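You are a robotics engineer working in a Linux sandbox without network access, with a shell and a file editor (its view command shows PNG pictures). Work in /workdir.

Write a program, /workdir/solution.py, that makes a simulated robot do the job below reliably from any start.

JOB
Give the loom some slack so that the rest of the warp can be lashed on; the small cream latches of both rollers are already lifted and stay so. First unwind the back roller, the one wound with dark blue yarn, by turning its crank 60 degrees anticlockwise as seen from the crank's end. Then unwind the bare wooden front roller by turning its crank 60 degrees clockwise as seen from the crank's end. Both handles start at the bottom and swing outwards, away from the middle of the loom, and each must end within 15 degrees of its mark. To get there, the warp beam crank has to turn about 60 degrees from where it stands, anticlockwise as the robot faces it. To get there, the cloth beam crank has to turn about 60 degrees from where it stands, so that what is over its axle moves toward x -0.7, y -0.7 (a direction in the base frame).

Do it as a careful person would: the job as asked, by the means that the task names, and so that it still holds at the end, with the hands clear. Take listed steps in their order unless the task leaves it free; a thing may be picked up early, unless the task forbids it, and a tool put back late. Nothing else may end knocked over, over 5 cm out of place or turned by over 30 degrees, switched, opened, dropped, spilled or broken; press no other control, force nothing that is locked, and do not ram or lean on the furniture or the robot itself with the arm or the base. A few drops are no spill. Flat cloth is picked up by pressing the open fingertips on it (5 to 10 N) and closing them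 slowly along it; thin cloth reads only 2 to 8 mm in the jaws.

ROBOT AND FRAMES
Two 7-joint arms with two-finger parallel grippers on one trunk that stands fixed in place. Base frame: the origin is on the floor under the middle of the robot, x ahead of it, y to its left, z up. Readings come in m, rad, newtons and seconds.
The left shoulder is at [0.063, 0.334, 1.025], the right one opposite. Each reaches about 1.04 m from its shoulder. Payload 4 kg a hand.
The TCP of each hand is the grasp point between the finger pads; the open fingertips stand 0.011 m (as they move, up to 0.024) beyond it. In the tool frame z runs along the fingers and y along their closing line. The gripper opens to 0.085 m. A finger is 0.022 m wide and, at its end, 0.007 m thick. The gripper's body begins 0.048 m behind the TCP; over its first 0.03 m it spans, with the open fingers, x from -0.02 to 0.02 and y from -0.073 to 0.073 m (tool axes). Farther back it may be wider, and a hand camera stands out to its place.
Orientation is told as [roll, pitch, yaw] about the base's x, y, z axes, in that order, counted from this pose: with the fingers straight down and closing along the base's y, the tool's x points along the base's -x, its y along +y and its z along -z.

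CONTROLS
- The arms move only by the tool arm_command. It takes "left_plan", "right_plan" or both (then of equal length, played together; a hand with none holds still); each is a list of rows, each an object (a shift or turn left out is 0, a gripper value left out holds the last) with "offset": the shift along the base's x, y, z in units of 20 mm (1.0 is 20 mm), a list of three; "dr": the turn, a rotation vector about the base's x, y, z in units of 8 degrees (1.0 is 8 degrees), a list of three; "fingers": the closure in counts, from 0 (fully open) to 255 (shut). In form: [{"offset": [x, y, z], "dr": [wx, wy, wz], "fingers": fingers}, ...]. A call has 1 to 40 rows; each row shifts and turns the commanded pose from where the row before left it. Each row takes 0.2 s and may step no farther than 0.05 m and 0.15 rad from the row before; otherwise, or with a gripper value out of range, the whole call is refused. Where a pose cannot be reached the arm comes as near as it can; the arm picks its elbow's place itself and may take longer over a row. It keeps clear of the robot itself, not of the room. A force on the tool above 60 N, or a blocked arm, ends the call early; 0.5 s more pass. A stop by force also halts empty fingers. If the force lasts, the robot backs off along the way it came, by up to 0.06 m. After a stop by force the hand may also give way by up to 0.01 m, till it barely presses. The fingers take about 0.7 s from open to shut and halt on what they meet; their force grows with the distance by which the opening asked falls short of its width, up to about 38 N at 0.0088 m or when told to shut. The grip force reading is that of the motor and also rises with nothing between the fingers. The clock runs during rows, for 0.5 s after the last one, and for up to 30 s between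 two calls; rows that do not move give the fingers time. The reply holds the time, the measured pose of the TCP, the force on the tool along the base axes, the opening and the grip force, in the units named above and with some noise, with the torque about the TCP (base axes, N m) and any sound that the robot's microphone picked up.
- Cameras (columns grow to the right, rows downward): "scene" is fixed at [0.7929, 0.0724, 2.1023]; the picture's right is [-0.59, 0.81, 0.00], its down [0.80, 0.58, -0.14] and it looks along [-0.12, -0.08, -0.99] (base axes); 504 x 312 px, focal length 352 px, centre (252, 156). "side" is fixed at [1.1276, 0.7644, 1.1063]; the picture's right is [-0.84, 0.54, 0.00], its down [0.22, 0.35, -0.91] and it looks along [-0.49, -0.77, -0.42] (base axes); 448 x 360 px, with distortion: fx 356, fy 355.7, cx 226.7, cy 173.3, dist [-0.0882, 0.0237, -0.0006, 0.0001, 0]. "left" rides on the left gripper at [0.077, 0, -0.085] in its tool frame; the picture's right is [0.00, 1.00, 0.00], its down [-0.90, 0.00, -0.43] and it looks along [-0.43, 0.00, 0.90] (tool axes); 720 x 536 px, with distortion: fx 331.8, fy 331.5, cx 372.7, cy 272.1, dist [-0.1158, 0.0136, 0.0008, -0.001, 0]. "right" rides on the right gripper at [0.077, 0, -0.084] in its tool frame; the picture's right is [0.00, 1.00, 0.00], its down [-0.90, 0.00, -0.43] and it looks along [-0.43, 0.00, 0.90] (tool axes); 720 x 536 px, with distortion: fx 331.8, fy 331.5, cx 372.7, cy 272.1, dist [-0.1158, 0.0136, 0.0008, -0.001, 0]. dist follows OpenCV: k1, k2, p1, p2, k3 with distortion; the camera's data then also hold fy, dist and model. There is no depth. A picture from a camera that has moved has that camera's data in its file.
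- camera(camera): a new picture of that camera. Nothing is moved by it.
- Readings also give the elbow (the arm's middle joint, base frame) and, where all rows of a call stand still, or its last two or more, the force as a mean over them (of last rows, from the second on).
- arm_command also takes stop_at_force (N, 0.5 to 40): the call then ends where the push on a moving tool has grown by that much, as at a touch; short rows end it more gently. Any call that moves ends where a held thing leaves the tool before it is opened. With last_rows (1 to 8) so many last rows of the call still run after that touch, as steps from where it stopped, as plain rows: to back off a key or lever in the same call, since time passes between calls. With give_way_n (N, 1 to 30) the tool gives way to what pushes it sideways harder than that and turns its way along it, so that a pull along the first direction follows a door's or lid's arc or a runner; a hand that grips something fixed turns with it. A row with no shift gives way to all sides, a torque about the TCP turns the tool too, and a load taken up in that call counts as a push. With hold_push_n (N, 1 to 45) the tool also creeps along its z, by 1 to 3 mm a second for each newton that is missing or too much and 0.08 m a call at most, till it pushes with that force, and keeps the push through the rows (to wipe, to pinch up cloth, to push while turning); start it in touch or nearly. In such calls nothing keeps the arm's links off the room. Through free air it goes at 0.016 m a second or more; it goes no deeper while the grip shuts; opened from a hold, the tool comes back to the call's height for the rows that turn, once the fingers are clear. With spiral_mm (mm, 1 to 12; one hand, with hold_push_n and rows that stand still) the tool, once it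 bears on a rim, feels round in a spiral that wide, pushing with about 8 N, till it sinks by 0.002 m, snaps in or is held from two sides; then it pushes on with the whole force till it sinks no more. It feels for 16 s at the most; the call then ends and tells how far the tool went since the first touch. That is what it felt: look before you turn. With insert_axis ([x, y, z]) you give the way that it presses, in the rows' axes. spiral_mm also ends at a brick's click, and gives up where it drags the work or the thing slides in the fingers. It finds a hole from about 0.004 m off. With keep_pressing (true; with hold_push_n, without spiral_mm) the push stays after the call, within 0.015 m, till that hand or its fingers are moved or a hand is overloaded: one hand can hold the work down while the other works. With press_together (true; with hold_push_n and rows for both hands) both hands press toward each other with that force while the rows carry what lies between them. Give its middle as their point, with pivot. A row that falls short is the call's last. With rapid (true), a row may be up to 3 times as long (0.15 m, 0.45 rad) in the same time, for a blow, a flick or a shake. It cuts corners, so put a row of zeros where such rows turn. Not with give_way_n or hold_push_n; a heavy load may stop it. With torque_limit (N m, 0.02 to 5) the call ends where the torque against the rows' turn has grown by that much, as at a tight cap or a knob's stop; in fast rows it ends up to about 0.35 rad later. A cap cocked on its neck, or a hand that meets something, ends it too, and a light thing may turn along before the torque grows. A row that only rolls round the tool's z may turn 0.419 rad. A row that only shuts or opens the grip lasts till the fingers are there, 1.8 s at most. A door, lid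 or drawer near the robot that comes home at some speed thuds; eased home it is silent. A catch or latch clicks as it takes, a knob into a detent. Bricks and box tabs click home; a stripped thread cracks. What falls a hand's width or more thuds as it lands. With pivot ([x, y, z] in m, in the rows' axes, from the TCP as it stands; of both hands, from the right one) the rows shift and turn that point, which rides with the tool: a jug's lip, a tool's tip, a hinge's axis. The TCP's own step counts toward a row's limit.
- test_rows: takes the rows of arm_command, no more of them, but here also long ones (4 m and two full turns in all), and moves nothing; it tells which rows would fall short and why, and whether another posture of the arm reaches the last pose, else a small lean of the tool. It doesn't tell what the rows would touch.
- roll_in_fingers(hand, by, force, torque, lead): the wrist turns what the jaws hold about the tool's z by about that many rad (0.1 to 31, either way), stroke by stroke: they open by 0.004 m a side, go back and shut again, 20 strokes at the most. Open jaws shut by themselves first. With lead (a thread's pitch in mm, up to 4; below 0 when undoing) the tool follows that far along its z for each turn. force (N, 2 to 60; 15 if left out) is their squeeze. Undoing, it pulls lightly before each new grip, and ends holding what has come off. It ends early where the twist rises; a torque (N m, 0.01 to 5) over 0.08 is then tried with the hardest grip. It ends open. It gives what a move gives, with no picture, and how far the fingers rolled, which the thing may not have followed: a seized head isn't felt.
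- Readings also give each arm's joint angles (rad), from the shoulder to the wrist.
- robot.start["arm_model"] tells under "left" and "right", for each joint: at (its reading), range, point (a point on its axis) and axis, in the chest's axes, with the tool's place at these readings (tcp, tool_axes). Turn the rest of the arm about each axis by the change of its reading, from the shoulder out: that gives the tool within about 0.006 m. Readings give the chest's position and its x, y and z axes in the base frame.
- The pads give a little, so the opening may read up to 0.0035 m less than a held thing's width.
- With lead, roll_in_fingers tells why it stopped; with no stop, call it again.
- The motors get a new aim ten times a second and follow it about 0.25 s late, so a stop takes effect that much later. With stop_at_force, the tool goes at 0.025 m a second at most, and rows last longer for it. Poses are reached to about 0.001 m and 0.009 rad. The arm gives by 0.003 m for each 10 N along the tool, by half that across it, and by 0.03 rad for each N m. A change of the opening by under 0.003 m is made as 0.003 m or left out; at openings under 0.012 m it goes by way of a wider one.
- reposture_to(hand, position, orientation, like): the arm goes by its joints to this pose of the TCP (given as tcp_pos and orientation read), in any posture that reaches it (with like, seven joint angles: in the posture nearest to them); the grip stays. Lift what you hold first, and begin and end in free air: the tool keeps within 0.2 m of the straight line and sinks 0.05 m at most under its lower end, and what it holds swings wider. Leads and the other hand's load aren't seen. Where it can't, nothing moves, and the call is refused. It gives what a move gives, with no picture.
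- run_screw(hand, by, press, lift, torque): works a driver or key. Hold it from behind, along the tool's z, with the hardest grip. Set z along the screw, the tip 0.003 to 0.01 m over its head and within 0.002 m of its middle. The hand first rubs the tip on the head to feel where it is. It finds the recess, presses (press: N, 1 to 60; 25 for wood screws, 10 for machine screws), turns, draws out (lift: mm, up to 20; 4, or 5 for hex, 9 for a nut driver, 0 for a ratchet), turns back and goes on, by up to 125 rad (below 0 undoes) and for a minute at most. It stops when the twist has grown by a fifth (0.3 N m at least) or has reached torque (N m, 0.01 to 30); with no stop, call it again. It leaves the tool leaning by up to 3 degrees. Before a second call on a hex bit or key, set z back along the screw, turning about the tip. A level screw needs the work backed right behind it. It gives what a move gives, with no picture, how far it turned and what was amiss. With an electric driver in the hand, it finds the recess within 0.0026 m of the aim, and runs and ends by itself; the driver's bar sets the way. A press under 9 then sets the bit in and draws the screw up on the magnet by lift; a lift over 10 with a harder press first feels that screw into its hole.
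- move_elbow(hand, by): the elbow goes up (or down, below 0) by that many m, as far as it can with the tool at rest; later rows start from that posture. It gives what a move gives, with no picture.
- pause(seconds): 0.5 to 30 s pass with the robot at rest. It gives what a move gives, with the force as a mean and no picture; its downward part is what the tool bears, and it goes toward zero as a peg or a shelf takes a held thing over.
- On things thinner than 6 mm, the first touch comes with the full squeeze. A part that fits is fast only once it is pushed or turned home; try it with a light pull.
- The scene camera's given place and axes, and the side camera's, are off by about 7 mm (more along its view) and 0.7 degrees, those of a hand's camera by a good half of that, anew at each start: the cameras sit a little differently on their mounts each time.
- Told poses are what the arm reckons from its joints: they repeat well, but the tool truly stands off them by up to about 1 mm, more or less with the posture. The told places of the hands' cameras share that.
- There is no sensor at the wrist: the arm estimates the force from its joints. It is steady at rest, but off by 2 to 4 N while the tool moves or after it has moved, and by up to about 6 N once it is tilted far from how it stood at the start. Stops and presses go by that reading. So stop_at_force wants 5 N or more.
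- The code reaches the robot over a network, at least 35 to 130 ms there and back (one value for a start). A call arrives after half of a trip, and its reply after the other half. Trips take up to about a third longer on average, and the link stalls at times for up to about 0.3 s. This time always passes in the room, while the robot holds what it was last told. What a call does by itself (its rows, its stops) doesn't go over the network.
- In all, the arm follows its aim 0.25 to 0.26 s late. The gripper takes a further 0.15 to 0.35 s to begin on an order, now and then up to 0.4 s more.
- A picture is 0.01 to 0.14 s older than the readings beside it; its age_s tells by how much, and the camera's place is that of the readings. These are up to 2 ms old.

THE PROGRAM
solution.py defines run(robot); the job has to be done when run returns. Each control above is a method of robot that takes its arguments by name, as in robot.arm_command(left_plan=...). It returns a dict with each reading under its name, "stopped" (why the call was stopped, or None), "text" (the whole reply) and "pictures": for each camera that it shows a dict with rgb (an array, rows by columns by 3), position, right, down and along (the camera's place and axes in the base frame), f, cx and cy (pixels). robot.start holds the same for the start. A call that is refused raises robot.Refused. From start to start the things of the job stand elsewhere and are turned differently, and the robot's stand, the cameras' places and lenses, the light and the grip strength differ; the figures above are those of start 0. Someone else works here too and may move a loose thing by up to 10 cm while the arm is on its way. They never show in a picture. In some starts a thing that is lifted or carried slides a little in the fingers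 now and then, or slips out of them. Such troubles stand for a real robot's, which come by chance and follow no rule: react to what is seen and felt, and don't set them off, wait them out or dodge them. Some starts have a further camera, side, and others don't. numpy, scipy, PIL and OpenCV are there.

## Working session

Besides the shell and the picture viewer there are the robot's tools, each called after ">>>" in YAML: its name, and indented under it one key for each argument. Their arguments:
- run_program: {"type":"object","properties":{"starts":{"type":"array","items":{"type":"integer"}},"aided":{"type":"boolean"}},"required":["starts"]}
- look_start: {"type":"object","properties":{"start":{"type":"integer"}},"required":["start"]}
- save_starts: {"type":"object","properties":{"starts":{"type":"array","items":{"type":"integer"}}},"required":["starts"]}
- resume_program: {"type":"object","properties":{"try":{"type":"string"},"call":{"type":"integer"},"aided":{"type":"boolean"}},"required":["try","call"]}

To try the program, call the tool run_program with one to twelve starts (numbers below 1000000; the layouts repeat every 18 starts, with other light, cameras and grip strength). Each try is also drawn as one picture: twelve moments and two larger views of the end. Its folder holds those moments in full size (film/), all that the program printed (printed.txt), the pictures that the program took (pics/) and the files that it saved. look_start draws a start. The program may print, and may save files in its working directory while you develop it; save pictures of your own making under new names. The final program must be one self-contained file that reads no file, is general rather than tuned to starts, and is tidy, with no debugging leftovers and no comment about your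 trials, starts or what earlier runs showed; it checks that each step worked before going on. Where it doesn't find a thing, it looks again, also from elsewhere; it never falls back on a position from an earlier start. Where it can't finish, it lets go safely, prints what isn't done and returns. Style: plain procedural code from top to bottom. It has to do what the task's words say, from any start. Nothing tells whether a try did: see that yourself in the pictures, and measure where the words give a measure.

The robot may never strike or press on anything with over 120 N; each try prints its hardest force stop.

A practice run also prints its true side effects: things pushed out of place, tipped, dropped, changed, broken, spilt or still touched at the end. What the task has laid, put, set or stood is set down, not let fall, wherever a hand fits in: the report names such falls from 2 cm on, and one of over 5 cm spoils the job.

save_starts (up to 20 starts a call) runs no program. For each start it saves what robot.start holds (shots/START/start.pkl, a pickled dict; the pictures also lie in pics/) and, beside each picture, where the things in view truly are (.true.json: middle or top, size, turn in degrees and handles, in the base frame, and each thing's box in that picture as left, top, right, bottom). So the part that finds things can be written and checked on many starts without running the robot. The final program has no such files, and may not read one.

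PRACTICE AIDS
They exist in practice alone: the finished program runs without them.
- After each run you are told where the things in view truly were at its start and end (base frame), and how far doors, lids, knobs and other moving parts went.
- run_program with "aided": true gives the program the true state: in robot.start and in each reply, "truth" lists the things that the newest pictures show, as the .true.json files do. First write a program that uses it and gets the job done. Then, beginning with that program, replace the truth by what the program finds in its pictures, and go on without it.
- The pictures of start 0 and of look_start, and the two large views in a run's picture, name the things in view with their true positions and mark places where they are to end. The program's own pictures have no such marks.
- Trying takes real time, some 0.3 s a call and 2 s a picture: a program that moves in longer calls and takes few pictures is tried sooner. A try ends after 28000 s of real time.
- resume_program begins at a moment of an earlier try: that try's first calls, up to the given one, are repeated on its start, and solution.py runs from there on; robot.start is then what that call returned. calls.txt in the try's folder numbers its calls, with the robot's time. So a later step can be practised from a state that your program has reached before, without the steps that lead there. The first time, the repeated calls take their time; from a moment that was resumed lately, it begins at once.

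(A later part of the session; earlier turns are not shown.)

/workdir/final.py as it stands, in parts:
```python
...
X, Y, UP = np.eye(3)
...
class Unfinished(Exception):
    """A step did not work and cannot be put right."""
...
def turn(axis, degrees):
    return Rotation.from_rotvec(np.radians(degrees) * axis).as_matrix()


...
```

>>> run_program:
  starts: [100,109,110,111,117]

```text
start 100: the program ran to its end; ended at 106 s after 63 calls; force stops 0; side effects: none; picture: runs/008_start100/film.png
truly, at the start (base frame, m): warp beam crank middle [0.682, -0.435, 0.775], turned to -0.0 degrees (shut 0.0, open 360.0); cloth beam crank middle [1.083, -0.009, 0.665], turned to -0.0 degrees (shut 0.0, open 360.0); cone of yarn middle [0.519, 0.266, 0.805], turned -65.0 degrees; warp beam pawl middle [0.483, -0.14, 0.797], turned to 100.0 degrees (shut 0.0, open 100.0); cone of yarn middle [0.413, 0.358, 0.805], turned -65.0 degrees; warp bundle middle [0.673, -0.12, 0.744]; threading hook middle [0.741, 0.546, 0.724], turned 147.0 degrees; warp stick middle [0.444, 0.516, 0.721], turned 136.0 degrees; warp bundle middle [0.69, -0.142, 0.74]; warp stick middle [0.484, 0.564, 0.721], turned 135.0 degrees; warp stick middle [0.51, 0.582, 0.721], turned 136.0 degrees; warp stick middle [0.457, 0.547, 0.721], turned 135.0 degrees; pick-up stick middle [0.552, 0.618, 0.722], turned 133.0 degrees; warp bundle middle [0.71, -0.161, 0.731]; reel of cord middle [0.342, 0.471, 0.77], turned 135.0 degrees; warp bundle middle [0.709, -0.202, 0.714]
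truly, at the end (base frame, m): warp beam crank middle [0.682, -0.435, 0.775], turned to -61.9 degrees (shut 0.0, open 360.0); cloth beam crank middle [1.083, -0.008, 0.665], turned to -58.6 degrees (shut 0.0, open 360.0); cone of yarn middle [0.413, 0.358, 0.805], turned -65.0 degrees; reel of cord middle [0.342, 0.471, 0.77], turned 135.0 degrees; cone of yarn middle [0.519, 0.266, 0.805], turned -65.0 degrees; tape measure middle [0.258, 0.542, 0.753], turned 160.0 degrees; warp stick middle [0.444, 0.516, 0.721], turned 136.0 degrees; warp beam pawl middle [0.483, -0.14, 0.797], turned to 100.0 degrees (shut 0.0, open 100.0); warp stick middle [0.457, 0.547, 0.721], turned 135.0 degrees; warp stick middle [0.484, 0.564, 0.721], turned 135.0 degrees; warp stick middle [0.51, 0.582, 0.721], turned 136.0 degrees
truly, parts that move: warp beam crank turns from 0 (shut) to 360 (open) degrees: -0 at the start, -61.9 to 0.2 on the way, -61.9 at the end; cloth beam crank turns from 0 (shut) to 360 (open) degrees: -0 at the start, -58.6 to 1.6 on the way, -58.6 at the end; warp beam pawl turns from 0 (shut) to 100 (open) degrees: 100 at the start, 100 to 100 on the way, 100 at the end; cloth beam pawl turns from 0 (shut) to 100 (open) degrees: 100 at the start, 100 to 100 on the way, 100 at the end
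The back roller is unwound by 61 degrees.
The front roller is unwound by 58 degrees.

start 109: the program ran to its end; ended at 124 s after 64 calls; force stops 0; side effects: none; picture: runs/008_start109/film.png
truly, at the start (base frame, m): warp beam crank middle [0.84, 0.175, 0.775], turned to -0.0 degrees (shut 0.0, open 360.0); cloth beam crank middle [0.822, 0.76, 0.665], turned to -0.0 degrees (shut 0.0, open 360.0); warp bundle middle [0.611, 0.391, 0.744]; warp bundle middle [0.638, 0.387, 0.74]; cloth beam pawl middle [0.491, 0.692, 0.687], turned to 100.0 degrees (shut 0.0, open 100.0); marker thread middle [0.593, 0.437, 0.678]; warp bundle middle [0.665, 0.388, 0.731]; cone of yarn middle [0.21, 0.555, 0.805], turned -20.0 degrees; warp beam pawl middle [0.491, 0.242, 0.797], turned to 100.0 degrees (shut 0.0, open 100.0); apron tie middle [0.56, 0.738, 0.666]; warp bundle middle [0.694, 0.358, 0.714]; knot tail middle [0.622, 0.599, 0.626]; knot tail middle [0.645, 0.591, 0.628]; warp bundle middle [0.725, 0.359, 0.712]; marker thread middle [0.588, 0.376, 0.625]; knot tail middle [0.67, 0.591, 0.612]
truly, at the end (base frame, m): warp beam crank middle [0.84, 0.175, 0.775], turned to -60.6 degrees (shut 0.0, open 360.0); cloth beam crank middle [0.822, 0.76, 0.665], turned to -59.3 degrees (shut 0.0, open 360.0); warp beam pawl middle [0.491, 0.242, 0.797], turned to 100.0 degrees (shut 0.0, open 100.0); cone of yarn middle [0.21, 0.555, 0.805], turned -20.0 degrees; cone of yarn middle [0.07, 0.545, 0.805], turned -20.0 degrees; warp bundle middle [0.611, 0.401, 0.72]
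truly, parts that move: warp beam crank turns from 0 (shut) to 360 (open) degrees: -0 at the start, -60.7 to -0 on the way, -60.6 at the end; cloth beam crank turns from 0 (shut) to 360 (open) degrees: -0 at the start, -59.3 to 0.7 on the way, -59.3 at the end; cloth beam pawl turns from 0 (shut) to 100 (open) degrees: 100 at the start, 100 to 100 on the way, 100 at the end; warp beam pawl turns from 0 (shut) to 100 (open) degrees: 100 at the start, 100 to 100 on the way, 100 at the end
The back roller is unwound by 61 degrees.
The front roller is unwound by 58 degrees.

start 110: the program ran to its end; ended at 117 s after 63 calls; force stops 0; side effects: none; picture: runs/008_start110/film.png
truly, at the start (base frame, m): warp beam crank middle [0.541, -0.293, 0.775], turned to -0.0 degrees (shut 0.0, open 360.0); cloth beam crank middle [0.942, 0.133, 0.665], turned to -0.0 degrees (shut 0.0, open 360.0); warp beam pawl middle [0.342, 0.001, 0.797], turned to 100.0 degrees (shut 0.0, open 100.0); warp bundle middle [0.532, 0.021, 0.744]; warp bundle middle [0.549, 0.0, 0.74]; warp bundle middle [0.568, -0.019, 0.731]; cone of yarn middle [0.352, 0.433, 0.805], turned -65.0 degrees; marker thread middle [0.552, 0.067, 0.678]; threading hook middle [0.574, 0.713, 0.724], turned 147.0 degrees; warp bundle middle [0.567, -0.06, 0.714]; marker thread middle [0.505, 0.027, 0.625]; warp bundle middle [0.59, -0.082, 0.712]; cone of yarn middle [0.246, 0.525, 0.805], turned -65.0 degrees; warp bundle middle [0.61, -0.103, 0.713]; pick-up stick middle [0.385, 0.785, 0.722], turned 133.0 degrees; warp stick middle [0.343, 0.749, 0.721], turned 135.0 degrees
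truly, at the end (base frame, m): warp beam crank middle [0.541, -0.293, 0.775], turned to -61.2 degrees (shut 0.0, open 360.0); cloth beam crank middle [0.942, 0.133, 0.665], turned to -59.9 degrees (shut 0.0, open 360.0); cone of yarn middle [0.352, 0.433, 0.805], turned -65.0 degrees; cone of yarn middle [0.246, 0.525, 0.805], turned -65.0 degrees; reel of cord middle [0.175, 0.638, 0.77], turned 135.0 degrees
truly, parts that move: warp beam crank turns from 0 (shut) to 360 (open) degrees: -0 at the start, -61.2 to 0.1 on the way, -61.2 at the end; cloth beam crank turns from 0 (shut) to 360 (open) degrees: -0 at the start, -60 to -0 on the way, -59.9 at the end; warp beam pawl turns from 0 (shut) to 100 (open) degrees: 100 at the start, 100 to 100 on the way, 100 at the end; cloth beam pawl turns from 0 (shut) to 100 (open) degrees: 100 at the start, 100 to 100 on the way, 100 at the end
The back roller is unwound by 62 degrees.
The front roller is unwound by 59 degrees.

start 111: the program ran to its end; ended at 114 s after 64 calls; force stops 0; side effects: none; picture: runs/008_start111/film.png
truly, at the start (base frame, m): warp beam crank middle [0.79, 0.225, 0.775], turned to -0.0 degrees (shut 0.0, open 360.0); cloth beam crank middle [0.772, 0.81, 0.665], turned to -0.0 degrees (shut 0.0, open 360.0); warp bundle middle [0.561, 0.441, 0.744]; cloth beam pawl middle [0.441, 0.742, 0.687], turned to 100.0 degrees (shut 0.0, open 100.0); marker thread middle [0.543, 0.487, 0.678]; warp bundle middle [0.588, 0.437, 0.74]; warp bundle middle [0.615, 0.438, 0.731]; warp beam pawl middle [0.441, 0.292, 0.797], turned to 100.0 degrees (shut 0.0, open 100.0); apron tie middle [0.51, 0.788, 0.666]; knot tail middle [0.572, 0.649, 0.626]; knot tail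 middle [0.595, 0.641, 0.628]; warp bundle middle [0.644, 0.408, 0.714]; marker thread middle [0.538, 0.426, 0.625]; cone of yarn middle [0.085, 0.605, 0.805], turned -20.0 degrees; knot tail middle [0.62, 0.641, 0.612]; warp bundle middle [0.675, 0.409, 0.712]
truly, at the end (base frame, m): warp beam crank middle [0.79, 0.225, 0.775], turned to -60.5 degrees (shut 0.0, open 360.0); cloth beam crank middle [0.772, 0.81, 0.665], turned to -60.6 degrees (shut 0.0, open 360.0); warp beam pawl middle [0.441, 0.292, 0.797], turned to 100.0 degrees (shut 0.0, open 100.0); warp bundle middle [0.56, 0.451, 0.72]; warp bundle middle [0.588, 0.449, 0.72]; cone of yarn middle [0.085, 0.605, 0.805], turned -20.0 degrees
truly, parts that move: warp beam crank turns from 0 (shut) to 360 (open) degrees: -0 at the start, -60.5 to 0.6 on the way, -60.5 at the end; cloth beam crank turns from 0 (shut) to 360 (open) degrees: -0 at the start, -60.6 to 0.5 on the way, -60.6 at the end; cloth beam pawl turns from 0 (shut) to 100 (open) degrees: 100 at the start, 100 to 100 on the way, 100 at the end; warp beam pawl turns from 0 (shut) to 100 (open) degrees: 100 at the start, 100 to 100 on the way, 100 at the end
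The back roller is unwound by 60 degrees.
The front roller is unwound by 61 degrees.

start 117: the program ran to its end; ended at 107 s after 63 calls; force stops 0; side effects: none; picture: runs/008_start117/film.png
truly, at the start (base frame, m): warp beam crank middle [0.682, -0.364, 0.775], turned to -0.0 degrees (shut 0.0, open 360.0); cloth beam crank middle [1.083, 0.062, 0.665], turned to -0.0 degrees (shut 0.0, open 360.0); warp beam pawl middle [0.483, -0.07, 0.797], turned to 100.0 degrees (shut 0.0, open 100.0); cone of yarn middle [0.504, 0.351, 0.805], turned -65.0 degrees; cone of yarn middle [0.398, 0.443, 0.805], turned -65.0 degrees; warp bundle middle [0.673, -0.049, 0.744]; warp bundle middle [0.69, -0.071, 0.74]; warp bundle middle [0.71, -0.09, 0.731]; warp bundle middle [0.709, -0.131, 0.714]; warp bundle middle [0.731, -0.152, 0.712]; reel of cord middle [0.327, 0.556, 0.77], turned 135.0 degrees; warp stick middle [0.429, 0.602, 0.721], turned 136.0 degrees; warp bundle middle [0.752, -0.174, 0.713]; marker thread middle [0.693, -0.004, 0.678]; warp stick middle [0.443, 0.632, 0.721], turned 135.0 degrees; warp bundle middle [0.773, -0.196, 0.714]
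truly, at the end (base frame, m): warp beam crank middle [0.682, -0.364, 0.775], turned to -60.8 degrees (shut 0.0, open 360.0); cloth beam crank middle [1.083, 0.062, 0.665], turned to -58.7 degrees (shut 0.0, open 360.0); cone of yarn middle [0.398, 0.443, 0.805], turned -65.0 degrees; cone of yarn middle [0.504, 0.351, 0.805], turned -65.0 degrees; reel of cord middle [0.327, 0.556, 0.77], turned 135.0 degrees; tape measure middle [0.243, 0.628, 0.753], turned 160.0 degrees; warp stick middle [0.429, 0.602, 0.721], turned 136.0 degrees; warp stick middle [0.443, 0.632, 0.721], turned 135.0 degrees; warp beam pawl middle [0.483, -0.07, 0.797], turned to 100.0 degrees (shut 0.0, open 100.0)
truly, parts that move: warp beam crank turns from 0 (shut) to 360 (open) degrees: -0 at the start, -60.8 to -0 on the way, -60.8 at the end; cloth beam crank turns from 0 (shut) to 360 (open) degrees: -0 at the start, -58.7 to 1.4 on the way, -58.7 at the end; warp beam pawl turns from 0 (shut) to 100 (open) degrees: 100 at the start, 100 to 100 on the way, 100 at the end; cloth beam pawl turns from 0 (shut) to 100 (open) degrees: 100 at the start, 100 to 100 on the way, 100 at the end
The back roller is unwound by 60 degrees.
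The front roller is unwound by 59 degrees.
```

```bash
cd /workdir && for s in 100 109; do echo == $s; cat runs/008_start$s/log.txt; done; grep -h "NONE\|NOT ARR" runs/008_*/log.txt; grep -h "match_loom" runs/008_*/log.txt
```

```text
== 100
match_loom (np.float64(0.9120430616828484), array([ 0.42, -0.17,  0.  ]), 136)
choose_hand ('right', 5)
outline_scores score 0.89
match_crank q 1.00 0.98
outline_scores score 0.90
match_crank q 1.00 0.95
outline_scores score 0.87
match_crank q 1.00 0.98
outline_scores score 0.83
match_crank q 1.00 0.98
fit q 1.00 0.97 [  0.4092  -0.1623   0.7754 135.0765  -0.2731   0.0016   0.0047   0.0063  -0.2451   0.1287  -0.0254]
play {'stop_at_force': 12} None F [-1.0, -1.2, 3.2] w 0.0484
play {'stop_at_force': 35} None F [1.2, -2.1, 3.3] w 0.0183
match_angle q 1.00 1.00 s 0.75 angle 29.1
play {'stop_at_force': 12} None F [0.3, -2.0, 2.9] w 0.0489
play {'stop_at_force': 35} None F [2.6, -1.7, 4.9] w 0.0183
match_angle q 1.00 0.98 s 0.75 angle 61.2
choose_hand ('left', -20)
outline_scores score 0.90
match_crank q 1.00 1.00
outline_scores score 0.87
match_crank q 1.00 0.93
outline_scores score 0.87
match_crank q 1.00 0.98
outline_scores score 0.93
match_crank q 1.00 1.00
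fit q 1.00 0.97 [  0.8224   0.2511   0.6647 135.1148  -0.5881   0.0016   0.0018  -0.0005  -0.0966   0.0446   0.0024]
play {'stop_at_force': 12} None F [1.0, 0.6, -0.7] w 0.0484
play {'stop_at_force': 35} None F [1.1, 0.2, -2.1] w 0.0183
match_angle q 1.00 1.00 s 0.83 angle -28.8
play {'stop_at_force': 12} None F [-0.2, -1.3, -2.0] w 0.0489
play {'stop_at_force': 35} None F [2.5, 1.2, -3.6] w 0.0183
match_angle q 1.00 1.00 s 0.85 angle -58.5
== 109
match_loom (np.float64(0.7156983643043332), array([0.44, 0.16, 0.  ]), 180)
choose_hand ('right', 0)
outline_scores score 0.80
match_crank q 1.00 0.98
outline_scores score 0.87
match_crank q 1.00 0.95
outline_scores score 0.79
match_crank q 0.97 1.00
outline_scores score 0.74
match_crank q 1.00 0.98
fit q 0.99 0.98 [  0.4546   0.1748   0.7746 179.9488   0.7235   0.0006   0.0001  -0.0026   0.013    0.0414   0.0065]
play {'stop_at_force': 12} None F [-0.8, 0.3, -0.9] w 0.0485
play {'stop_at_force': 35} None F [-0.5, 1.5, 0.9] w 0.0185
match_angle q 1.00 1.00 s 0.72 angle 31.3
play {'stop_at_force': 12} None F [1.0, 1.0, 0.0] w 0.0488
play {'stop_at_force': 35} None F [0.4, 2.2, -0.6] w 0.0185
match_angle q 1.00 0.98 s 0.65 angle 61.7
choose_hand ('left', 0)
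outline_scores score 0.73
match_crank q 1.00 0.98
outline_scores score 0.65
match_crank q 0.81 0.95
outline_scores score 0.60
match_crank q 0.61 0.93
outline_scores score 0.76
match_crank q 1.00 1.00
fit q 0.80 0.96 [  0.4545   0.7599   0.6658 179.7406  -0.0535   0.0012   0.       0.0053  -0.0344   0.0664  -0.0048]
play {'stop_at_force': 12} None F [-1.7, 0.1, -0.5] w 0.0485
play {'stop_at_force': 35} None F [-2.9, -3.2, 0.0] w 0.0185
match_angle q 1.00 0.96 s 0.71 angle -28.7
play {'stop_at_force': 12} None F [-0.8, 0.9, -1.0] w 0.0488
play {'stop_at_force': 35} None F [-2.1, 2.6, -0.8] w 0.0185
match_angle q 1.00 0.98 s 0.69 angle -58.4
match_loom (np.float64(0.9120430616828484), array([ 0.42, -0.17,  0.  ]), 136)
match_loom (np.float64(0.7156983643043332), array([0.44, 0.16, 0.  ]), 180)
match_loom (np.float64(0.6627520904308413), array([ 0.27, -0.02,  0.  ]), 136)
match_loom (np.float64(0.6818088419069119), array([0.38, 0.24, 0.  ]), 180)
match_loom (np.float64(0.8388755651024299), array([ 0.4 , -0.08,  0.  ]), 136)
```

View /workdir/runs/008_start100/film.png

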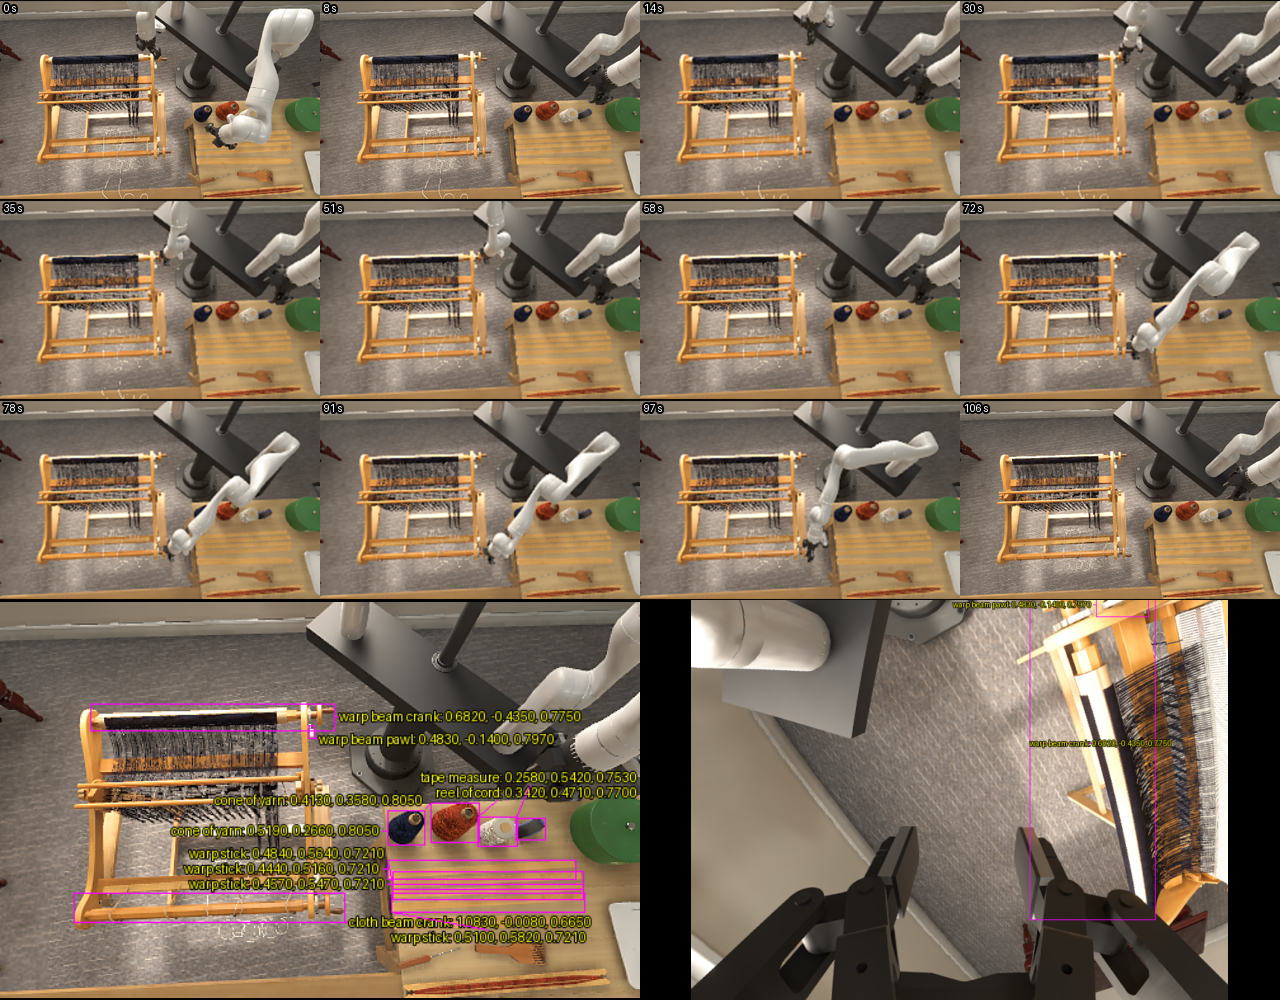

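```bash
cd /workdir && cat > force_a.py <<'E'

_ml = match_loom
def match_loom(p):
    r = _ml(p)
    return (0.0,) + r[1:] if len(p) == 1 else r
E
cat final.py devtail.py force_a.py > solution.py
```

```text
(no output)
```

>>> run_program:
  starts: [0,1,2,3,9]

```text
start 0: the program ran to its end; ended at 155 s after 80 calls; force stops 0; side effects: none; picture: runs/009_start0/film.png
truly, at the start (base frame, m): warp beam crank middle [0.682, -0.435, 0.775], turned to -0.0 degrees (shut 0.0, open 360.0); cloth beam crank middle [1.083, -0.009, 0.665], turned to -0.0 degrees (shut 0.0, open 360.0); warp beam pawl middle [0.483, -0.14, 0.797], turned to 100.0 degrees (shut 0.0, open 100.0); cone of yarn middle [0.408, 0.363, 0.805], turned -65.0 degrees; cone of yarn middle [0.514, 0.271, 0.805], turned -65.0 degrees; warp bundle middle [0.673, -0.12, 0.744]; warp bundle middle [0.69, -0.142, 0.74]; warp bundle middle [0.71, -0.161, 0.731]; reel of cord middle [0.337, 0.476, 0.77], turned 135.0 degrees; warp bundle middle [0.709, -0.202, 0.714]; warp stick middle [0.439, 0.521, 0.721], turned 136.0 degrees; marker thread middle [0.693, -0.075, 0.678]; warp bundle middle [0.731, -0.223, 0.712]; warp stick middle [0.453, 0.552, 0.721], turned 135.0 degrees; warp stick middle [0.479, 0.569, 0.721], turned 135.0 degrees; marker thread middle [0.647, -0.114, 0.625]
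truly, at the end (base frame, m): warp beam crank middle [0.682, -0.435, 0.775], turned to -59.6 degrees (shut 0.0, open 360.0); cloth beam crank middle [1.083, -0.008, 0.665], turned to -59.3 degrees (shut 0.0, open 360.0); cone of yarn middle [0.408, 0.363, 0.805], turned -65.0 degrees; reel of cord middle [0.337, 0.476, 0.77], turned 135.0 degrees; cone of yarn middle [0.514, 0.271, 0.805], turned -65.0 degrees; tape measure middle [0.253, 0.547, 0.753], turned 160.0 degrees; warp stick middle [0.439, 0.521, 0.721], turned 136.0 degrees; warp beam pawl middle [0.483, -0.14, 0.797], turned to 100.0 degrees (shut 0.0, open 100.0); warp stick middle [0.453, 0.552, 0.721], turned 135.0 degrees; warp stick middle [0.479, 0.569, 0.721], turned 135.0 degrees; warp stick middle [0.505, 0.587, 0.721], turned 136.0 degrees
truly, parts that move: warp beam crank turns from 0 (shut) to 360 (open) degrees: -0 at the start, -59.6 to -0 on the way, -59.6 at the end; cloth beam crank turns from 0 (shut) to 360 (open) degrees: -0 at the start, -59.3 to 0.2 on the way, -59.3 at the end; warp beam pawl turns from 0 (shut) to 100 (open) degrees: 100 at the start, 100 to 100 on the way, 100 at the end; cloth beam pawl turns from 0 (shut) to 100 (open) degrees: 100 at the start, 100 to 100 on the way, 100 at the end
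The back roller is unwound by 59 degrees.
The front roller is unwound by 59 degrees.

start 1: the program ran to its end; ended at 163 s after 81 calls; force stops 0; side effects: none; picture: runs/009_start1/film.png
truly, at the start (base frame, m): warp beam crank middle [0.84, 0.175, 0.775], turned to -0.0 degrees (shut 0.0, open 360.0); cloth beam crank middle [0.822, 0.76, 0.665], turned to -0.0 degrees (shut 0.0, open 360.0); cone of yarn middle [0.21, 0.555, 0.805], turned -20.0 degrees; cone of yarn middle [0.07, 0.545, 0.805], turned -20.0 degrees; cloth beam pawl middle [0.491, 0.692, 0.687], turned to 100.0 degrees (shut 0.0, open 100.0); warp bundle middle [0.611, 0.391, 0.744]; warp beam pawl middle [0.491, 0.242, 0.797], turned to 100.0 degrees (shut 0.0, open 100.0); marker thread middle [0.593, 0.437, 0.678]; warp bundle middle [0.638, 0.387, 0.74]; apron tie middle [0.56, 0.738, 0.666]; warp bundle middle [0.665, 0.388, 0.731]; knot tail middle [0.622, 0.599, 0.626]; knot tail middle [0.645, 0.591, 0.628]; reel of cord middle [-0.06, 0.575, 0.77], turned 180.0 degrees; warp bundle middle [0.694, 0.358, 0.714]; warp stick middle [-0.02, 0.679, 0.721], turned -179.0 degrees
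truly, at the end (base frame, m): warp beam crank middle [0.84, 0.175, 0.775], turned to -59.3 degrees (shut 0.0, open 360.0); cloth beam crank middle [0.822, 0.76, 0.665], turned to -59.5 degrees (shut 0.0, open 360.0); warp beam pawl middle [0.491, 0.242, 0.797], turned to 100.0 degrees (shut 0.0, open 100.0); cone of yarn middle [0.21, 0.555, 0.805], turned -20.0 degrees; cone of yarn middle [0.07, 0.545, 0.805], turned -20.0 degrees; warp bundle middle [0.61, 0.401, 0.72]
truly, parts that move: warp beam crank turns from 0 (shut) to 360 (open) degrees: -0 at the start, -59.3 to -0 on the way, -59.3 at the end; cloth beam crank turns from 0 (shut) to 360 (open) degrees: -0 at the start, -59.6 to 0.1 on the way, -59.5 at the end; cloth beam pawl turns from 0 (shut) to 100 (open) degrees: 100 at the start, 100 to 100 on the way, 100 at the end; warp beam pawl turns from 0 (shut) to 100 (open) degrees: 100 at the start, 100 to 100 on the way, 100 at the end
The back roller is unwound by 59 degrees.
The front roller is unwound by 59 degrees.

start 2: the program ran to its end; ended at 154 s after 80 calls; force stops 0; side effects: none; picture: runs/009_start2/film.png
truly, at the start (base frame, m): warp beam crank middle [0.541, -0.293, 0.775], turned to -0.0 degrees (shut 0.0, open 360.0); cloth beam crank middle [0.942, 0.133, 0.665], turned to -0.0 degrees (shut 0.0, open 360.0); warp beam pawl middle [0.342, 0.001, 0.797], turned to 100.0 degrees (shut 0.0, open 100.0); warp bundle middle [0.532, 0.021, 0.744]; warp bundle middle [0.549, 0.0, 0.74]; warp bundle middle [0.568, -0.019, 0.731]; warp bundle middle [0.567, -0.06, 0.714]; warp bundle middle [0.59, -0.082, 0.712]; marker thread middle [0.552, 0.067, 0.678]; warp bundle middle [0.61, -0.103,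 0.713]; cone of yarn middle [0.352, 0.433, 0.805], turned -65.0 degrees; marker thread middle [0.505, 0.027, 0.625]; warp bundle middle [0.631, -0.125, 0.714]; warp bundle middle [0.656, -0.143, 0.706]; threading hook middle [0.574, 0.713, 0.724], turned 147.0 degrees; rear heddle middle [0.695, -0.153, 0.753], turned 135.0 degrees
truly, at the end (base frame, m): warp beam crank middle [0.541, -0.293, 0.775], turned to -61.1 degrees (shut 0.0, open 360.0); cloth beam crank middle [0.942, 0.133, 0.665], turned to -59.7 degrees (shut 0.0, open 360.0); cone of yarn middle [0.352, 0.433, 0.805], turned -65.0 degrees; cone of yarn middle [0.246, 0.525, 0.805], turned -65.0 degrees; reel of cord middle [0.175, 0.638, 0.77], turned 135.0 degrees
truly, parts that move: warp beam crank turns from 0 (shut) to 360 (open) degrees: -0 at the start, -61.1 to -0 on the way, -61.1 at the end; cloth beam crank turns from 0 (shut) to 360 (open) degrees: -0 at the start, -59.7 to -0 on the way, -59.7 at the end; warp beam pawl turns from 0 (shut) to 100 (open) degrees: 100 at the start, 100 to 100 on the way, 100 at the end; cloth beam pawl turns from 0 (shut) to 100 (open) degrees: 100 at the start, 100 to 100 on the way, 100 at the end
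The back roller is unwound by 60 degrees.
The front roller is unwound by 59 degrees.

start 3: the program ran to its end; ended at 152 s after 81 calls; force stops 0; side effects: none; picture: runs/009_start3/film.png
truly, at the start (base frame, m): warp beam crank middle [0.79, 0.225, 0.775], turned to -0.0 degrees (shut 0.0, open 360.0); cloth beam crank middle [0.772, 0.81, 0.665], turned to -0.0 degrees (shut 0.0, open 360.0); warp beam pawl middle [0.441, 0.292, 0.797], turned to 100.0 degrees (shut 0.0, open 100.0); cone of yarn middle [0.085, 0.605, 0.805], turned -20.0 degrees; warp bundle middle [0.561, 0.441, 0.744]; warp bundle middle [0.588, 0.437, 0.74]; warp bundle middle [0.615, 0.438, 0.731]; cloth beam pawl middle [0.441, 0.742, 0.687], turned to 100.0 degrees (shut 0.0, open 100.0); marker thread middle [0.538, 0.426, 0.625]; warp bundle middle [0.644, 0.408, 0.714]; cone of yarn middle [-0.055, 0.595, 0.805], turned -20.0 degrees; warp bundle middle [0.675, 0.409, 0.712]; knot tail middle [0.572, 0.649, 0.626]; knot tail middle [0.595, 0.641, 0.628]; apron tie middle [0.51, 0.788, 0.666]
truly, at the end (base frame, m): warp beam crank middle [0.79, 0.225, 0.775], turned to -59.1 degrees (shut 0.0, open 360.0); cloth beam crank middle [0.772, 0.81, 0.665], turned to -60.4 degrees (shut 0.0, open 360.0); warp beam pawl middle [0.441, 0.292, 0.797], turned to 100.0 degrees (shut 0.0, open 100.0); warp bundle middle [0.56, 0.453, 0.721]; warp bundle middle [0.587, 0.449, 0.72]; cone of yarn middle [0.085, 0.605, 0.805], turned -20.0 degrees
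truly, parts that move: warp beam crank turns from 0 (shut) to 360 (open) degrees: -0 at the start, -59.1 to -0 on the way, -59.1 at the end; cloth beam crank turns from 0 (shut) to 360 (open) degrees: -0 at the start, -60.4 to -0 on the way, -60.4 at the end; warp beam pawl turns from 0 (shut) to 100 (open) degrees: 100 at the start, 100 to 100 on the way, 100 at the end; cloth beam pawl turns from 0 (shut) to 100 (open) degrees: 100 at the start, 100 to 100 on the way, 100 at the end
The back roller is unwound by 59 degrees.
The front roller is unwound by 60 degrees.

start 9: the program ran to its end; ended at 151 s after 80 calls; force stops 0; side effects: none; picture: runs/009_start9/film.png
truly, at the start (base frame, m): warp beam crank middle [0.682, -0.364, 0.775], turned to -0.0 degrees (shut 0.0, open 360.0); cloth beam crank middle [1.083, 0.062, 0.665], turned to -0.0 degrees (shut 0.0, open 360.0); warp beam pawl middle [0.483, -0.07, 0.797], turned to 100.0 degrees (shut 0.0, open 100.0); cone of yarn middle [0.398, 0.443, 0.805], turned -65.0 degrees; cone of yarn middle [0.504, 0.351, 0.805], turned -65.0 degrees; warp stick middle [0.429, 0.602, 0.721], turned 136.0 degrees; warp stick middle [0.443, 0.632, 0.721], turned 135.0 degrees; warp stick middle [0.469, 0.65, 0.721], turned 135.0 degrees; reel of cord middle [0.327, 0.556, 0.77], turned 135.0 degrees; warp stick middle [0.495, 0.668, 0.721], turned 135.0 degrees; pick-up stick middle [0.538, 0.704, 0.722], turned 133.0 degrees; warp bundle middle [0.673, -0.049, 0.744]; warp bundle middle [0.69, -0.071, 0.74]; threading hook middle [0.726, 0.631, 0.724], turned 147.0 degrees; warp bundle middle [0.71, -0.09, 0.731]; weaving comb middle [0.562, 0.787, 0.725], turned 128.0 degrees
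truly, at the end (base frame, m): warp beam crank middle [0.682, -0.364, 0.775], turned to -59.8 degrees (shut 0.0, open 360.0); cloth beam crank middle [1.083, 0.062, 0.665], turned to -58.9 degrees (shut 0.0, open 360.0); cone of yarn middle [0.398, 0.443, 0.805], turned -65.0 degrees; cone of yarn middle [0.504, 0.351, 0.805], turned -65.0 degrees; reel of cord middle [0.327, 0.556, 0.77], turned 135.0 degrees; tape measure middle [0.243, 0.628, 0.753], turned 160.0 degrees; warp stick middle [0.429, 0.602, 0.721], turned 136.0 degrees; warp stick middle [0.443, 0.632, 0.721], turned 135.0 degrees; warp beam pawl middle [0.483, -0.07, 0.797], turned to 100.0 degrees (shut 0.0, open 100.0)
truly, parts that move: warp beam crank turns from 0 (shut) to 360 (open) degrees: -0 at the start, -59.8 to -0 on the way, -59.8 at the end; cloth beam crank turns from 0 (shut) to 360 (open) degrees: -0 at the start, -58.9 to 0.9 on the way, -58.9 at the end; warp beam pawl turns from 0 (shut) to 100 (open) degrees: 100 at the start, 100 to 100 on the way, 100 at the end; cloth beam pawl turns from 0 (shut) to 100 (open) degrees: 100 at the start, 100 to 100 on the way, 100 at the end
The back roller is unwound by 60 degrees.
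The front roller is unwound by 59 degrees.
```

```bash
cd /workdir && grep -H "match_loom\|NONE\|NOT ARR" runs/009_*/log.txt | cut -c1-150; grep -h "match_crank q\|match_angle q\|fit q" runs/00[89]_*/log.txt | awk '{m=($3<$4)?$3:$4; print m, $1}' | sort -n | head -12;  grep -h "outline_scores" runs/00[89]_*/log.txt | sort | head -6
```

```text
runs/009_start0/log.txt:match_loom (np.float64(0.9753850494943014), array([ 0.42, -0.15,  0.  ]), 134)
runs/009_start0/log.txt:match_loom (np.float64(0.9752622038368287), array([ 0.42, -0.15,  0.  ]), 134)
runs/009_start0/log.txt:match_loom (np.float64(0.6042026079444058), array([ 0.39, -0.17,  0.  ]), 136)
runs/009_start1/log.txt:match_loom (np.float64(0.6199860698808499), array([0.45, 0.18, 0.  ]), 180)
runs/009_start1/log.txt:match_loom (np.float64(0.6198722153175168), array([0.45, 0.18, 0.  ]), 180)
runs/009_start1/log.txt:match_loom (np.float64(0.5828053392368928), array([0.45, 0.17, 0.  ]), 180)
runs/009_start2/log.txt:match_loom (np.float64(0.8993740837748457), array([ 0.24, -0.03,  0.  ]), 136)
runs/009_start2/log.txt:match_loom (np.float64(0.8997346802455622), array([ 0.24, -0.03,  0.  ]), 136)
runs/009_start2/log.txt:match_loom (np.float64(0.8547952152526153), array([ 0.26, -0.03,  0.  ]), 136)
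runs/009_start3/log.txt:match_loom (np.float64(0.7196229570280246), array([0.39, 0.23, 0.  ]), 180)
runs/009_start3/log.txt:match_loom (np.float64(0.7188953064321503), array([0.39, 0.23, 0.  ]), 180)
runs/009_start3/log.txt:match_loom (np.float64(0.6058261740175366), array([0.41, 0.22, 0.  ]), 180)
runs/009_start9/log.txt:match_loom (np.float64(0.8633683755145809), array([ 0.41, -0.07,  0.  ]), 136)
runs/009_start9/log.txt:match_loom (np.float64(0.8637338731347061), array([ 0.41, -0.07,  0.  ]), 136)
runs/009_start9/log.txt:match_loom (np.float64(0.584449616389546), array([ 0.4, -0.1,  0. ]), 136)
0.61 match_crank
0.61 match_crank
0.78 match_crank
0.78 match_crank
0.79 fit
0.79 match_crank
0.80 fit
0.81 match_crank
0.82 match_crank
0.86 fit
0.88 match_crank
0.88 match_crank
outline_scores score 0.56
outline_scores score 0.60
outline_scores score 0.61
outline_scores score 0.61
outline_scores score 0.65
outline_scores score 0.66
```

```bash
cd /workdir && cat > force_b.py <<'E'

_fl = find_loom
MODE = {}
def find_loom(robot, now):
    o, h = _fl(robot, now)
    MODE['m'] = 'B' if h > 160 else ('C' if o[0] < 0.33 else 'A')
    print('mode', MODE)
    if MODE['m'] == 'A': o = o + turn(UP, h) @ (-0.11 * X)
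    if MODE['m'] == 'B': o = o + turn(UP, h) @ (-0.11 * Y)
    return o, h
_st = stroke
N = [0]
def stroke(robot, now, hand, crank, by):
    N[0] += 1
    c = crank.copy()
    if MODE['m'] == 'A' and N[0] == 1: c[2] += 0.03
    if MODE['m'] == 'B' and N[0] == 1: c[:3] += turn(UP, c[3]) @ (-0.022 * X)
    return _st(robot, now, hand, c, by)
_lg = let_go
def let_go(robot, now, hand):
    if MODE['m'] == 'C' and N[0] == 3: raise Unfinished('forced failure')
    return _lg(robot, now, hand)
E
cat final.py devtail.py force_b.py > solution.py
```

```text
(no output)
```

>>> run_program:
  starts: [6,16,12]

```text
start 6: the program ran to its end; ended at 140 s after 80 calls; force stops 0; side effects: none; picture: runs/010_start6/film.png
truly, at the start (base frame, m): warp beam crank middle [0.682, -0.435, 0.775], turned to -0.0 degrees (shut 0.0, open 360.0); cloth beam crank middle [1.083, -0.009, 0.665], turned to -0.0 degrees (shut 0.0, open 360.0); warp beam pawl middle [0.483, -0.14, 0.797], turned to 100.0 degrees (shut 0.0, open 100.0); cone of yarn middle [0.459, 0.326, 0.805], turned -65.0 degrees; warp bundle middle [0.673, -0.12, 0.744]; warp bundle middle [0.69, -0.142, 0.74]; warp bundle middle [0.71, -0.161, 0.731]; warp bundle middle [0.709, -0.202, 0.714]; marker thread middle [0.693, -0.075, 0.678]; cone of yarn middle [0.353, 0.418, 0.805], turned -65.0 degrees; warp bundle middle [0.731, -0.223, 0.712]; warp bundle middle [0.752, -0.244, 0.713]; marker thread middle [0.647, -0.114, 0.625]; warp bundle middle [0.773, -0.266, 0.714]; threading hook middle [0.681, 0.606, 0.724], turned 147.0 degrees; warp bundle middle [0.797, -0.284, 0.706]
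truly, at the end (base frame, m): warp beam crank middle [0.682, -0.435, 0.775], turned to -61.9 degrees (shut 0.0, open 360.0); cloth beam crank middle [1.083, -0.008, 0.665], turned to -59.8 degrees (shut 0.0, open 360.0); cone of yarn middle [0.353, 0.418, 0.805], turned -65.0 degrees; cone of yarn middle [0.459, 0.326, 0.805], turned -65.0 degrees; reel of cord middle [0.282, 0.531, 0.77], turned 135.0 degrees; warp beam pawl middle [0.483, -0.14, 0.797], turned to 100.0 degrees (shut 0.0, open 100.0); warp stick middle [0.384, 0.576, 0.721], turned 136.0 degrees; warp stick middle [0.397, 0.607, 0.721], turned 135.0 degrees; warp stick middle [0.424, 0.624, 0.721], turned 135.0 degrees; warp stick middle [0.45, 0.642, 0.721], turned 135.0 degrees
truly, parts that move: warp beam crank turns from 0 (shut) to 360 (open) degrees: -0 at the start, -61.9 to 15.2 on the way, -61.9 at the end; cloth beam crank turns from 0 (shut) to 360 (open) degrees: -0 at the start, -59.8 to 0.4 on the way, -59.8 at the end; warp beam pawl turns from 0 (shut) to 100 (open) degrees: 100 at the start, 100 to 100 on the way, 100 at the end; cloth beam pawl turns from 0 (shut) to 100 (open) degrees: 100 at the start, 100 to 100 on the way, 100 at the end
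mode {'m': 'A'}
The back roller is unwound by 61 degrees.
The front roller is unwound by 60 degrees.

start 16: the program ran to its end; ended at 121 s after 68 calls; force stops 0; side effects: none; picture: runs/010_start16/film.png
truly, at the start (base frame, m): warp beam crank middle [0.84, 0.175, 0.775], turned to -0.0 degrees (shut 0.0, open 360.0); cloth beam crank middle [0.822, 0.76, 0.665], turned to -0.0 degrees (shut 0.0, open 360.0); warp bundle middle [0.611, 0.391, 0.744]; warp bundle middle [0.638, 0.388, 0.74]; cloth beam pawl middle [0.491, 0.693, 0.687], turned to 100.0 degrees (shut 0.0, open 100.0); marker thread middle [0.593, 0.437, 0.678]; warp bundle middle [0.665, 0.388, 0.731]; apron tie middle [0.559, 0.738, 0.666]; warp beam pawl middle [0.491, 0.242, 0.797], turned to 100.0 degrees (shut 0.0, open 100.0); knot tail middle [0.621, 0.599, 0.626]; knot tail middle [0.645, 0.591, 0.628]; warp bundle middle [0.694, 0.359, 0.714]; cone of yarn middle [0.17, 0.527, 0.805], turned -20.0 degrees; warp bundle middle [0.725, 0.359, 0.712]; knot tail middle [0.669, 0.591, 0.612]; marker thread middle [0.588, 0.377, 0.625]
truly, at the end (base frame, m): warp beam crank middle [0.84, 0.175, 0.775], turned to -60.0 degrees (shut 0.0, open 360.0); cloth beam crank middle [0.822, 0.76, 0.665], turned to -60.9 degrees (shut 0.0, open 360.0); warp beam pawl middle [0.491, 0.242, 0.797], turned to 100.0 degrees (shut 0.0, open 100.0); cone of yarn middle [0.17, 0.527, 0.805], turned -20.0 degrees; warp bundle middle [0.61, 0.402, 0.72]; cone of yarn middle [0.03, 0.517, 0.805], turned -20.0 degrees
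truly, parts that move: warp beam crank turns from 0 (shut) to 360 (open) degrees: -0 at the start, -78.9 to -0 on the way, -60 at the end; cloth beam crank turns from 0 (shut) to 360 (open) degrees: -0 at the start, -60.9 to -0 on the way, -60.9 at the end; cloth beam pawl turns from 0 (shut) to 100 (open) degrees: 100 at the start, 100 to 100 on the way, 100 at the end; warp beam pawl turns from 0 (shut) to 100 (open) degrees: 100 at the start, 100 to 100 on the way, 100 at the end
mode {'m': 'B'}
The back roller is unwound by 60 degrees.
The front roller is unwound by 60 degrees.

start 12: the program ran to its end; ended at 96 s after 53 calls; force stops 0; side effects: none; picture: runs/010_start12/film.png
truly, at the start (base frame, m): warp beam crank middle [0.541, -0.293, 0.775], turned to -0.0 degrees (shut 0.0, open 360.0); cloth beam crank middle [0.942, 0.133, 0.665], turned to -0.0 degrees (shut 0.0, open 360.0); warp beam pawl middle [0.342, 0.001, 0.797], turned to 100.0 degrees (shut 0.0, open 100.0); warp bundle middle [0.532, 0.021, 0.744]; warp bundle middle [0.549, 0.0, 0.74]; warp bundle middle [0.568, -0.019, 0.731]; marker thread middle [0.552, 0.067, 0.678]; warp bundle middle [0.567, -0.06, 0.714]; marker thread middle [0.505, 0.027, 0.625]; cone of yarn middle [0.308, 0.477, 0.805], turned -65.0 degrees; warp bundle middle [0.59, -0.082, 0.712]; threading hook middle [0.529, 0.757, 0.724], turned 147.0 degrees; warp bundle middle [0.61, -0.103, 0.713]; warp bundle middle [0.631, -0.125, 0.714]; cone of yarn middle [0.202, 0.569, 0.805], turned -65.0 degrees; warp bundle middle [0.656, -0.143, 0.706]
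truly, at the end (base frame, m): warp beam crank middle [0.541, -0.293, 0.775], turned to -60.5 degrees (shut 0.0, open 360.0); cloth beam crank middle [0.942, 0.133, 0.665], turned to -28.6 degrees (shut 0.0, open 360.0); cone of yarn middle [0.308, 0.477, 0.805], turned -65.0 degrees; cloth beam pawl middle [0.66, 0.319, 0.687], turned to 100.0 degrees (shut 0.0, open 100.0); apron tie middle [0.746, 0.298, 0.667]
truly, parts that move: warp beam crank turns from 0 (shut) to 360 (open) degrees: -0 at the start, -60.5 to -0 on the way, -60.5 at the end; cloth beam crank turns from 0 (shut) to 360 (open) degrees: -0 at the start, -28.6 to 1.3 on the way, -28.6 at the end; warp beam pawl turns from 0 (shut) to 100 (open) degrees: 100 at the start, 100 to 100 on the way, 100 at the end; cloth beam pawl turns from 0 (shut) to 100 (open) degrees: 100 at the start, 100 to 100 on the way, 100 at the end
mode {'m': 'C'}
The back roller is unwound by 60 degrees.
Stopped: forced failure. Rollers not unwound: front.
```

```bash
cd /workdir && for s in 6 16; do echo == $s; head -32 runs/010_start$s/log.txt | cut -c1-170; done; tail -8 runs/010_start12/calls.txt | cut -c1-200
```

```text
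== 6
match_loom (np.float64(0.6578646830426969), array([ 0.39, -0.16,  0.  ]), 138)
choose_hand ('right', 0)
outline_scores score 0.77
match_crank q 1.00 0.92
outline_scores score 0.80
match_crank q 1.00 0.95
outline_scores score 0.74
match_crank q 1.00 1.00
outline_scores score 0.69
match_crank q 1.00 1.00
fit q 1.00 0.98 [  0.4092  -0.1631   0.7752 136.3115  -0.763    0.0033  -0.0001   0.0013  -0.0101   0.1938  -0.0886]
play {'stop_at_force': 12} None F [-1.2, -0.2, 0.9] w 0.0484
match_angle q 1.00 0.98 s 0.68 angle -15.9
play {'stop_at_force': 12} None F [-0.5, -0.5, -0.2] w 0.0484
play {'stop_at_force': 35} None F [0.3, 3.2, -1.7] w 0.0183
match_angle q 1.00 1.00 s 0.68 angle 10.8
play {'stop_at_force': 12} None F [-2.7, -0.6, 2.1] w 0.0487
play {'stop_at_force': 35} None F [4.9, -1.2, -1.8] w 0.0183
match_angle q 1.00 1.00 s 0.68 angle 37.0
play {'stop_at_force': 12} None F [-1.1, -0.6, -0.1] w 0.0487
play {'stop_at_force': 35} None F [3.0, 1.7, -0.1] w 0.018
match_angle q 1.00 1.00 s 0.66 angle 60.7
choose_hand ('left', -20)
outline_scores score 0.85
match_crank q 1.00 1.00
outline_scores score 0.82
match_crank q 0.97 0.95
outline_scores score 0.75
match_crank q 1.00 0.98
outline_scores score 0.83
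match_crank q 1.00 1.00
fit q 0.99 0.98 [  0.8232   0.2517   0.6657 135.749   -0.4598   0.0019  -0.0007   0.0038   0.0088   0.0851  -0.0347]
== 16
match_loom (np.float64(0.825249321092435), array([0.45, 0.19, 0.  ]), 180)
choose_hand ('right', -20)
outline_scores score 0.51
match_crank NONE
outline_scores score 0.51
match_crank NONE
outline_scores score 0.47
match_crank NONE
outline_scores score 0.84
match_crank q 1.00 0.93
outline_scores score 0.91
match_crank q 1.00 0.95
outline_scores score 0.89
match_crank q 1.00 1.00
outline_scores score 0.84
match_crank q 1.00 1.00
fit q 1.00 0.97 [  0.4545   0.1751   0.7752 180.1303  -0.3784   0.0041   0.0027   0.0033  -0.1645   0.1486   0.0126]
play {'stop_at_force': 12} stopped in row 9 (right hand): the force on the tool changed by as much as was asked; the commanded pose now lies on the row's line, as far alo
move NOT ARRIVED
match_angle q 0.97 1.00 s 0.79 angle 78.2
play {'stop_at_force': 12} None F [1.7, -0.3, 0.6] w 0.0485
play {'stop_at_force': 35} None F [1.8, -1.9, 0.0] w 0.0185
match_angle q 1.00 0.98 s 0.80 angle 59.6
choose_hand ('left', 0)
outline_scores score 0.76
match_crank q 1.00 0.95
outline_scores score 0.67
match_crank q 0.88 1.00
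outline_scores score 0.64
match_crank q 0.70 0.96
outline_scores score 0.84
match_crank q 1.00 0.98
46 84.4 s arm_command
47 86.3 s arm_command
48 89.1 s arm_command
49 90.2 s pause
50 91.6 s arm_command
51 94.3 s arm_command
52 95.4 s pause
53 96.2 s arm_command
```

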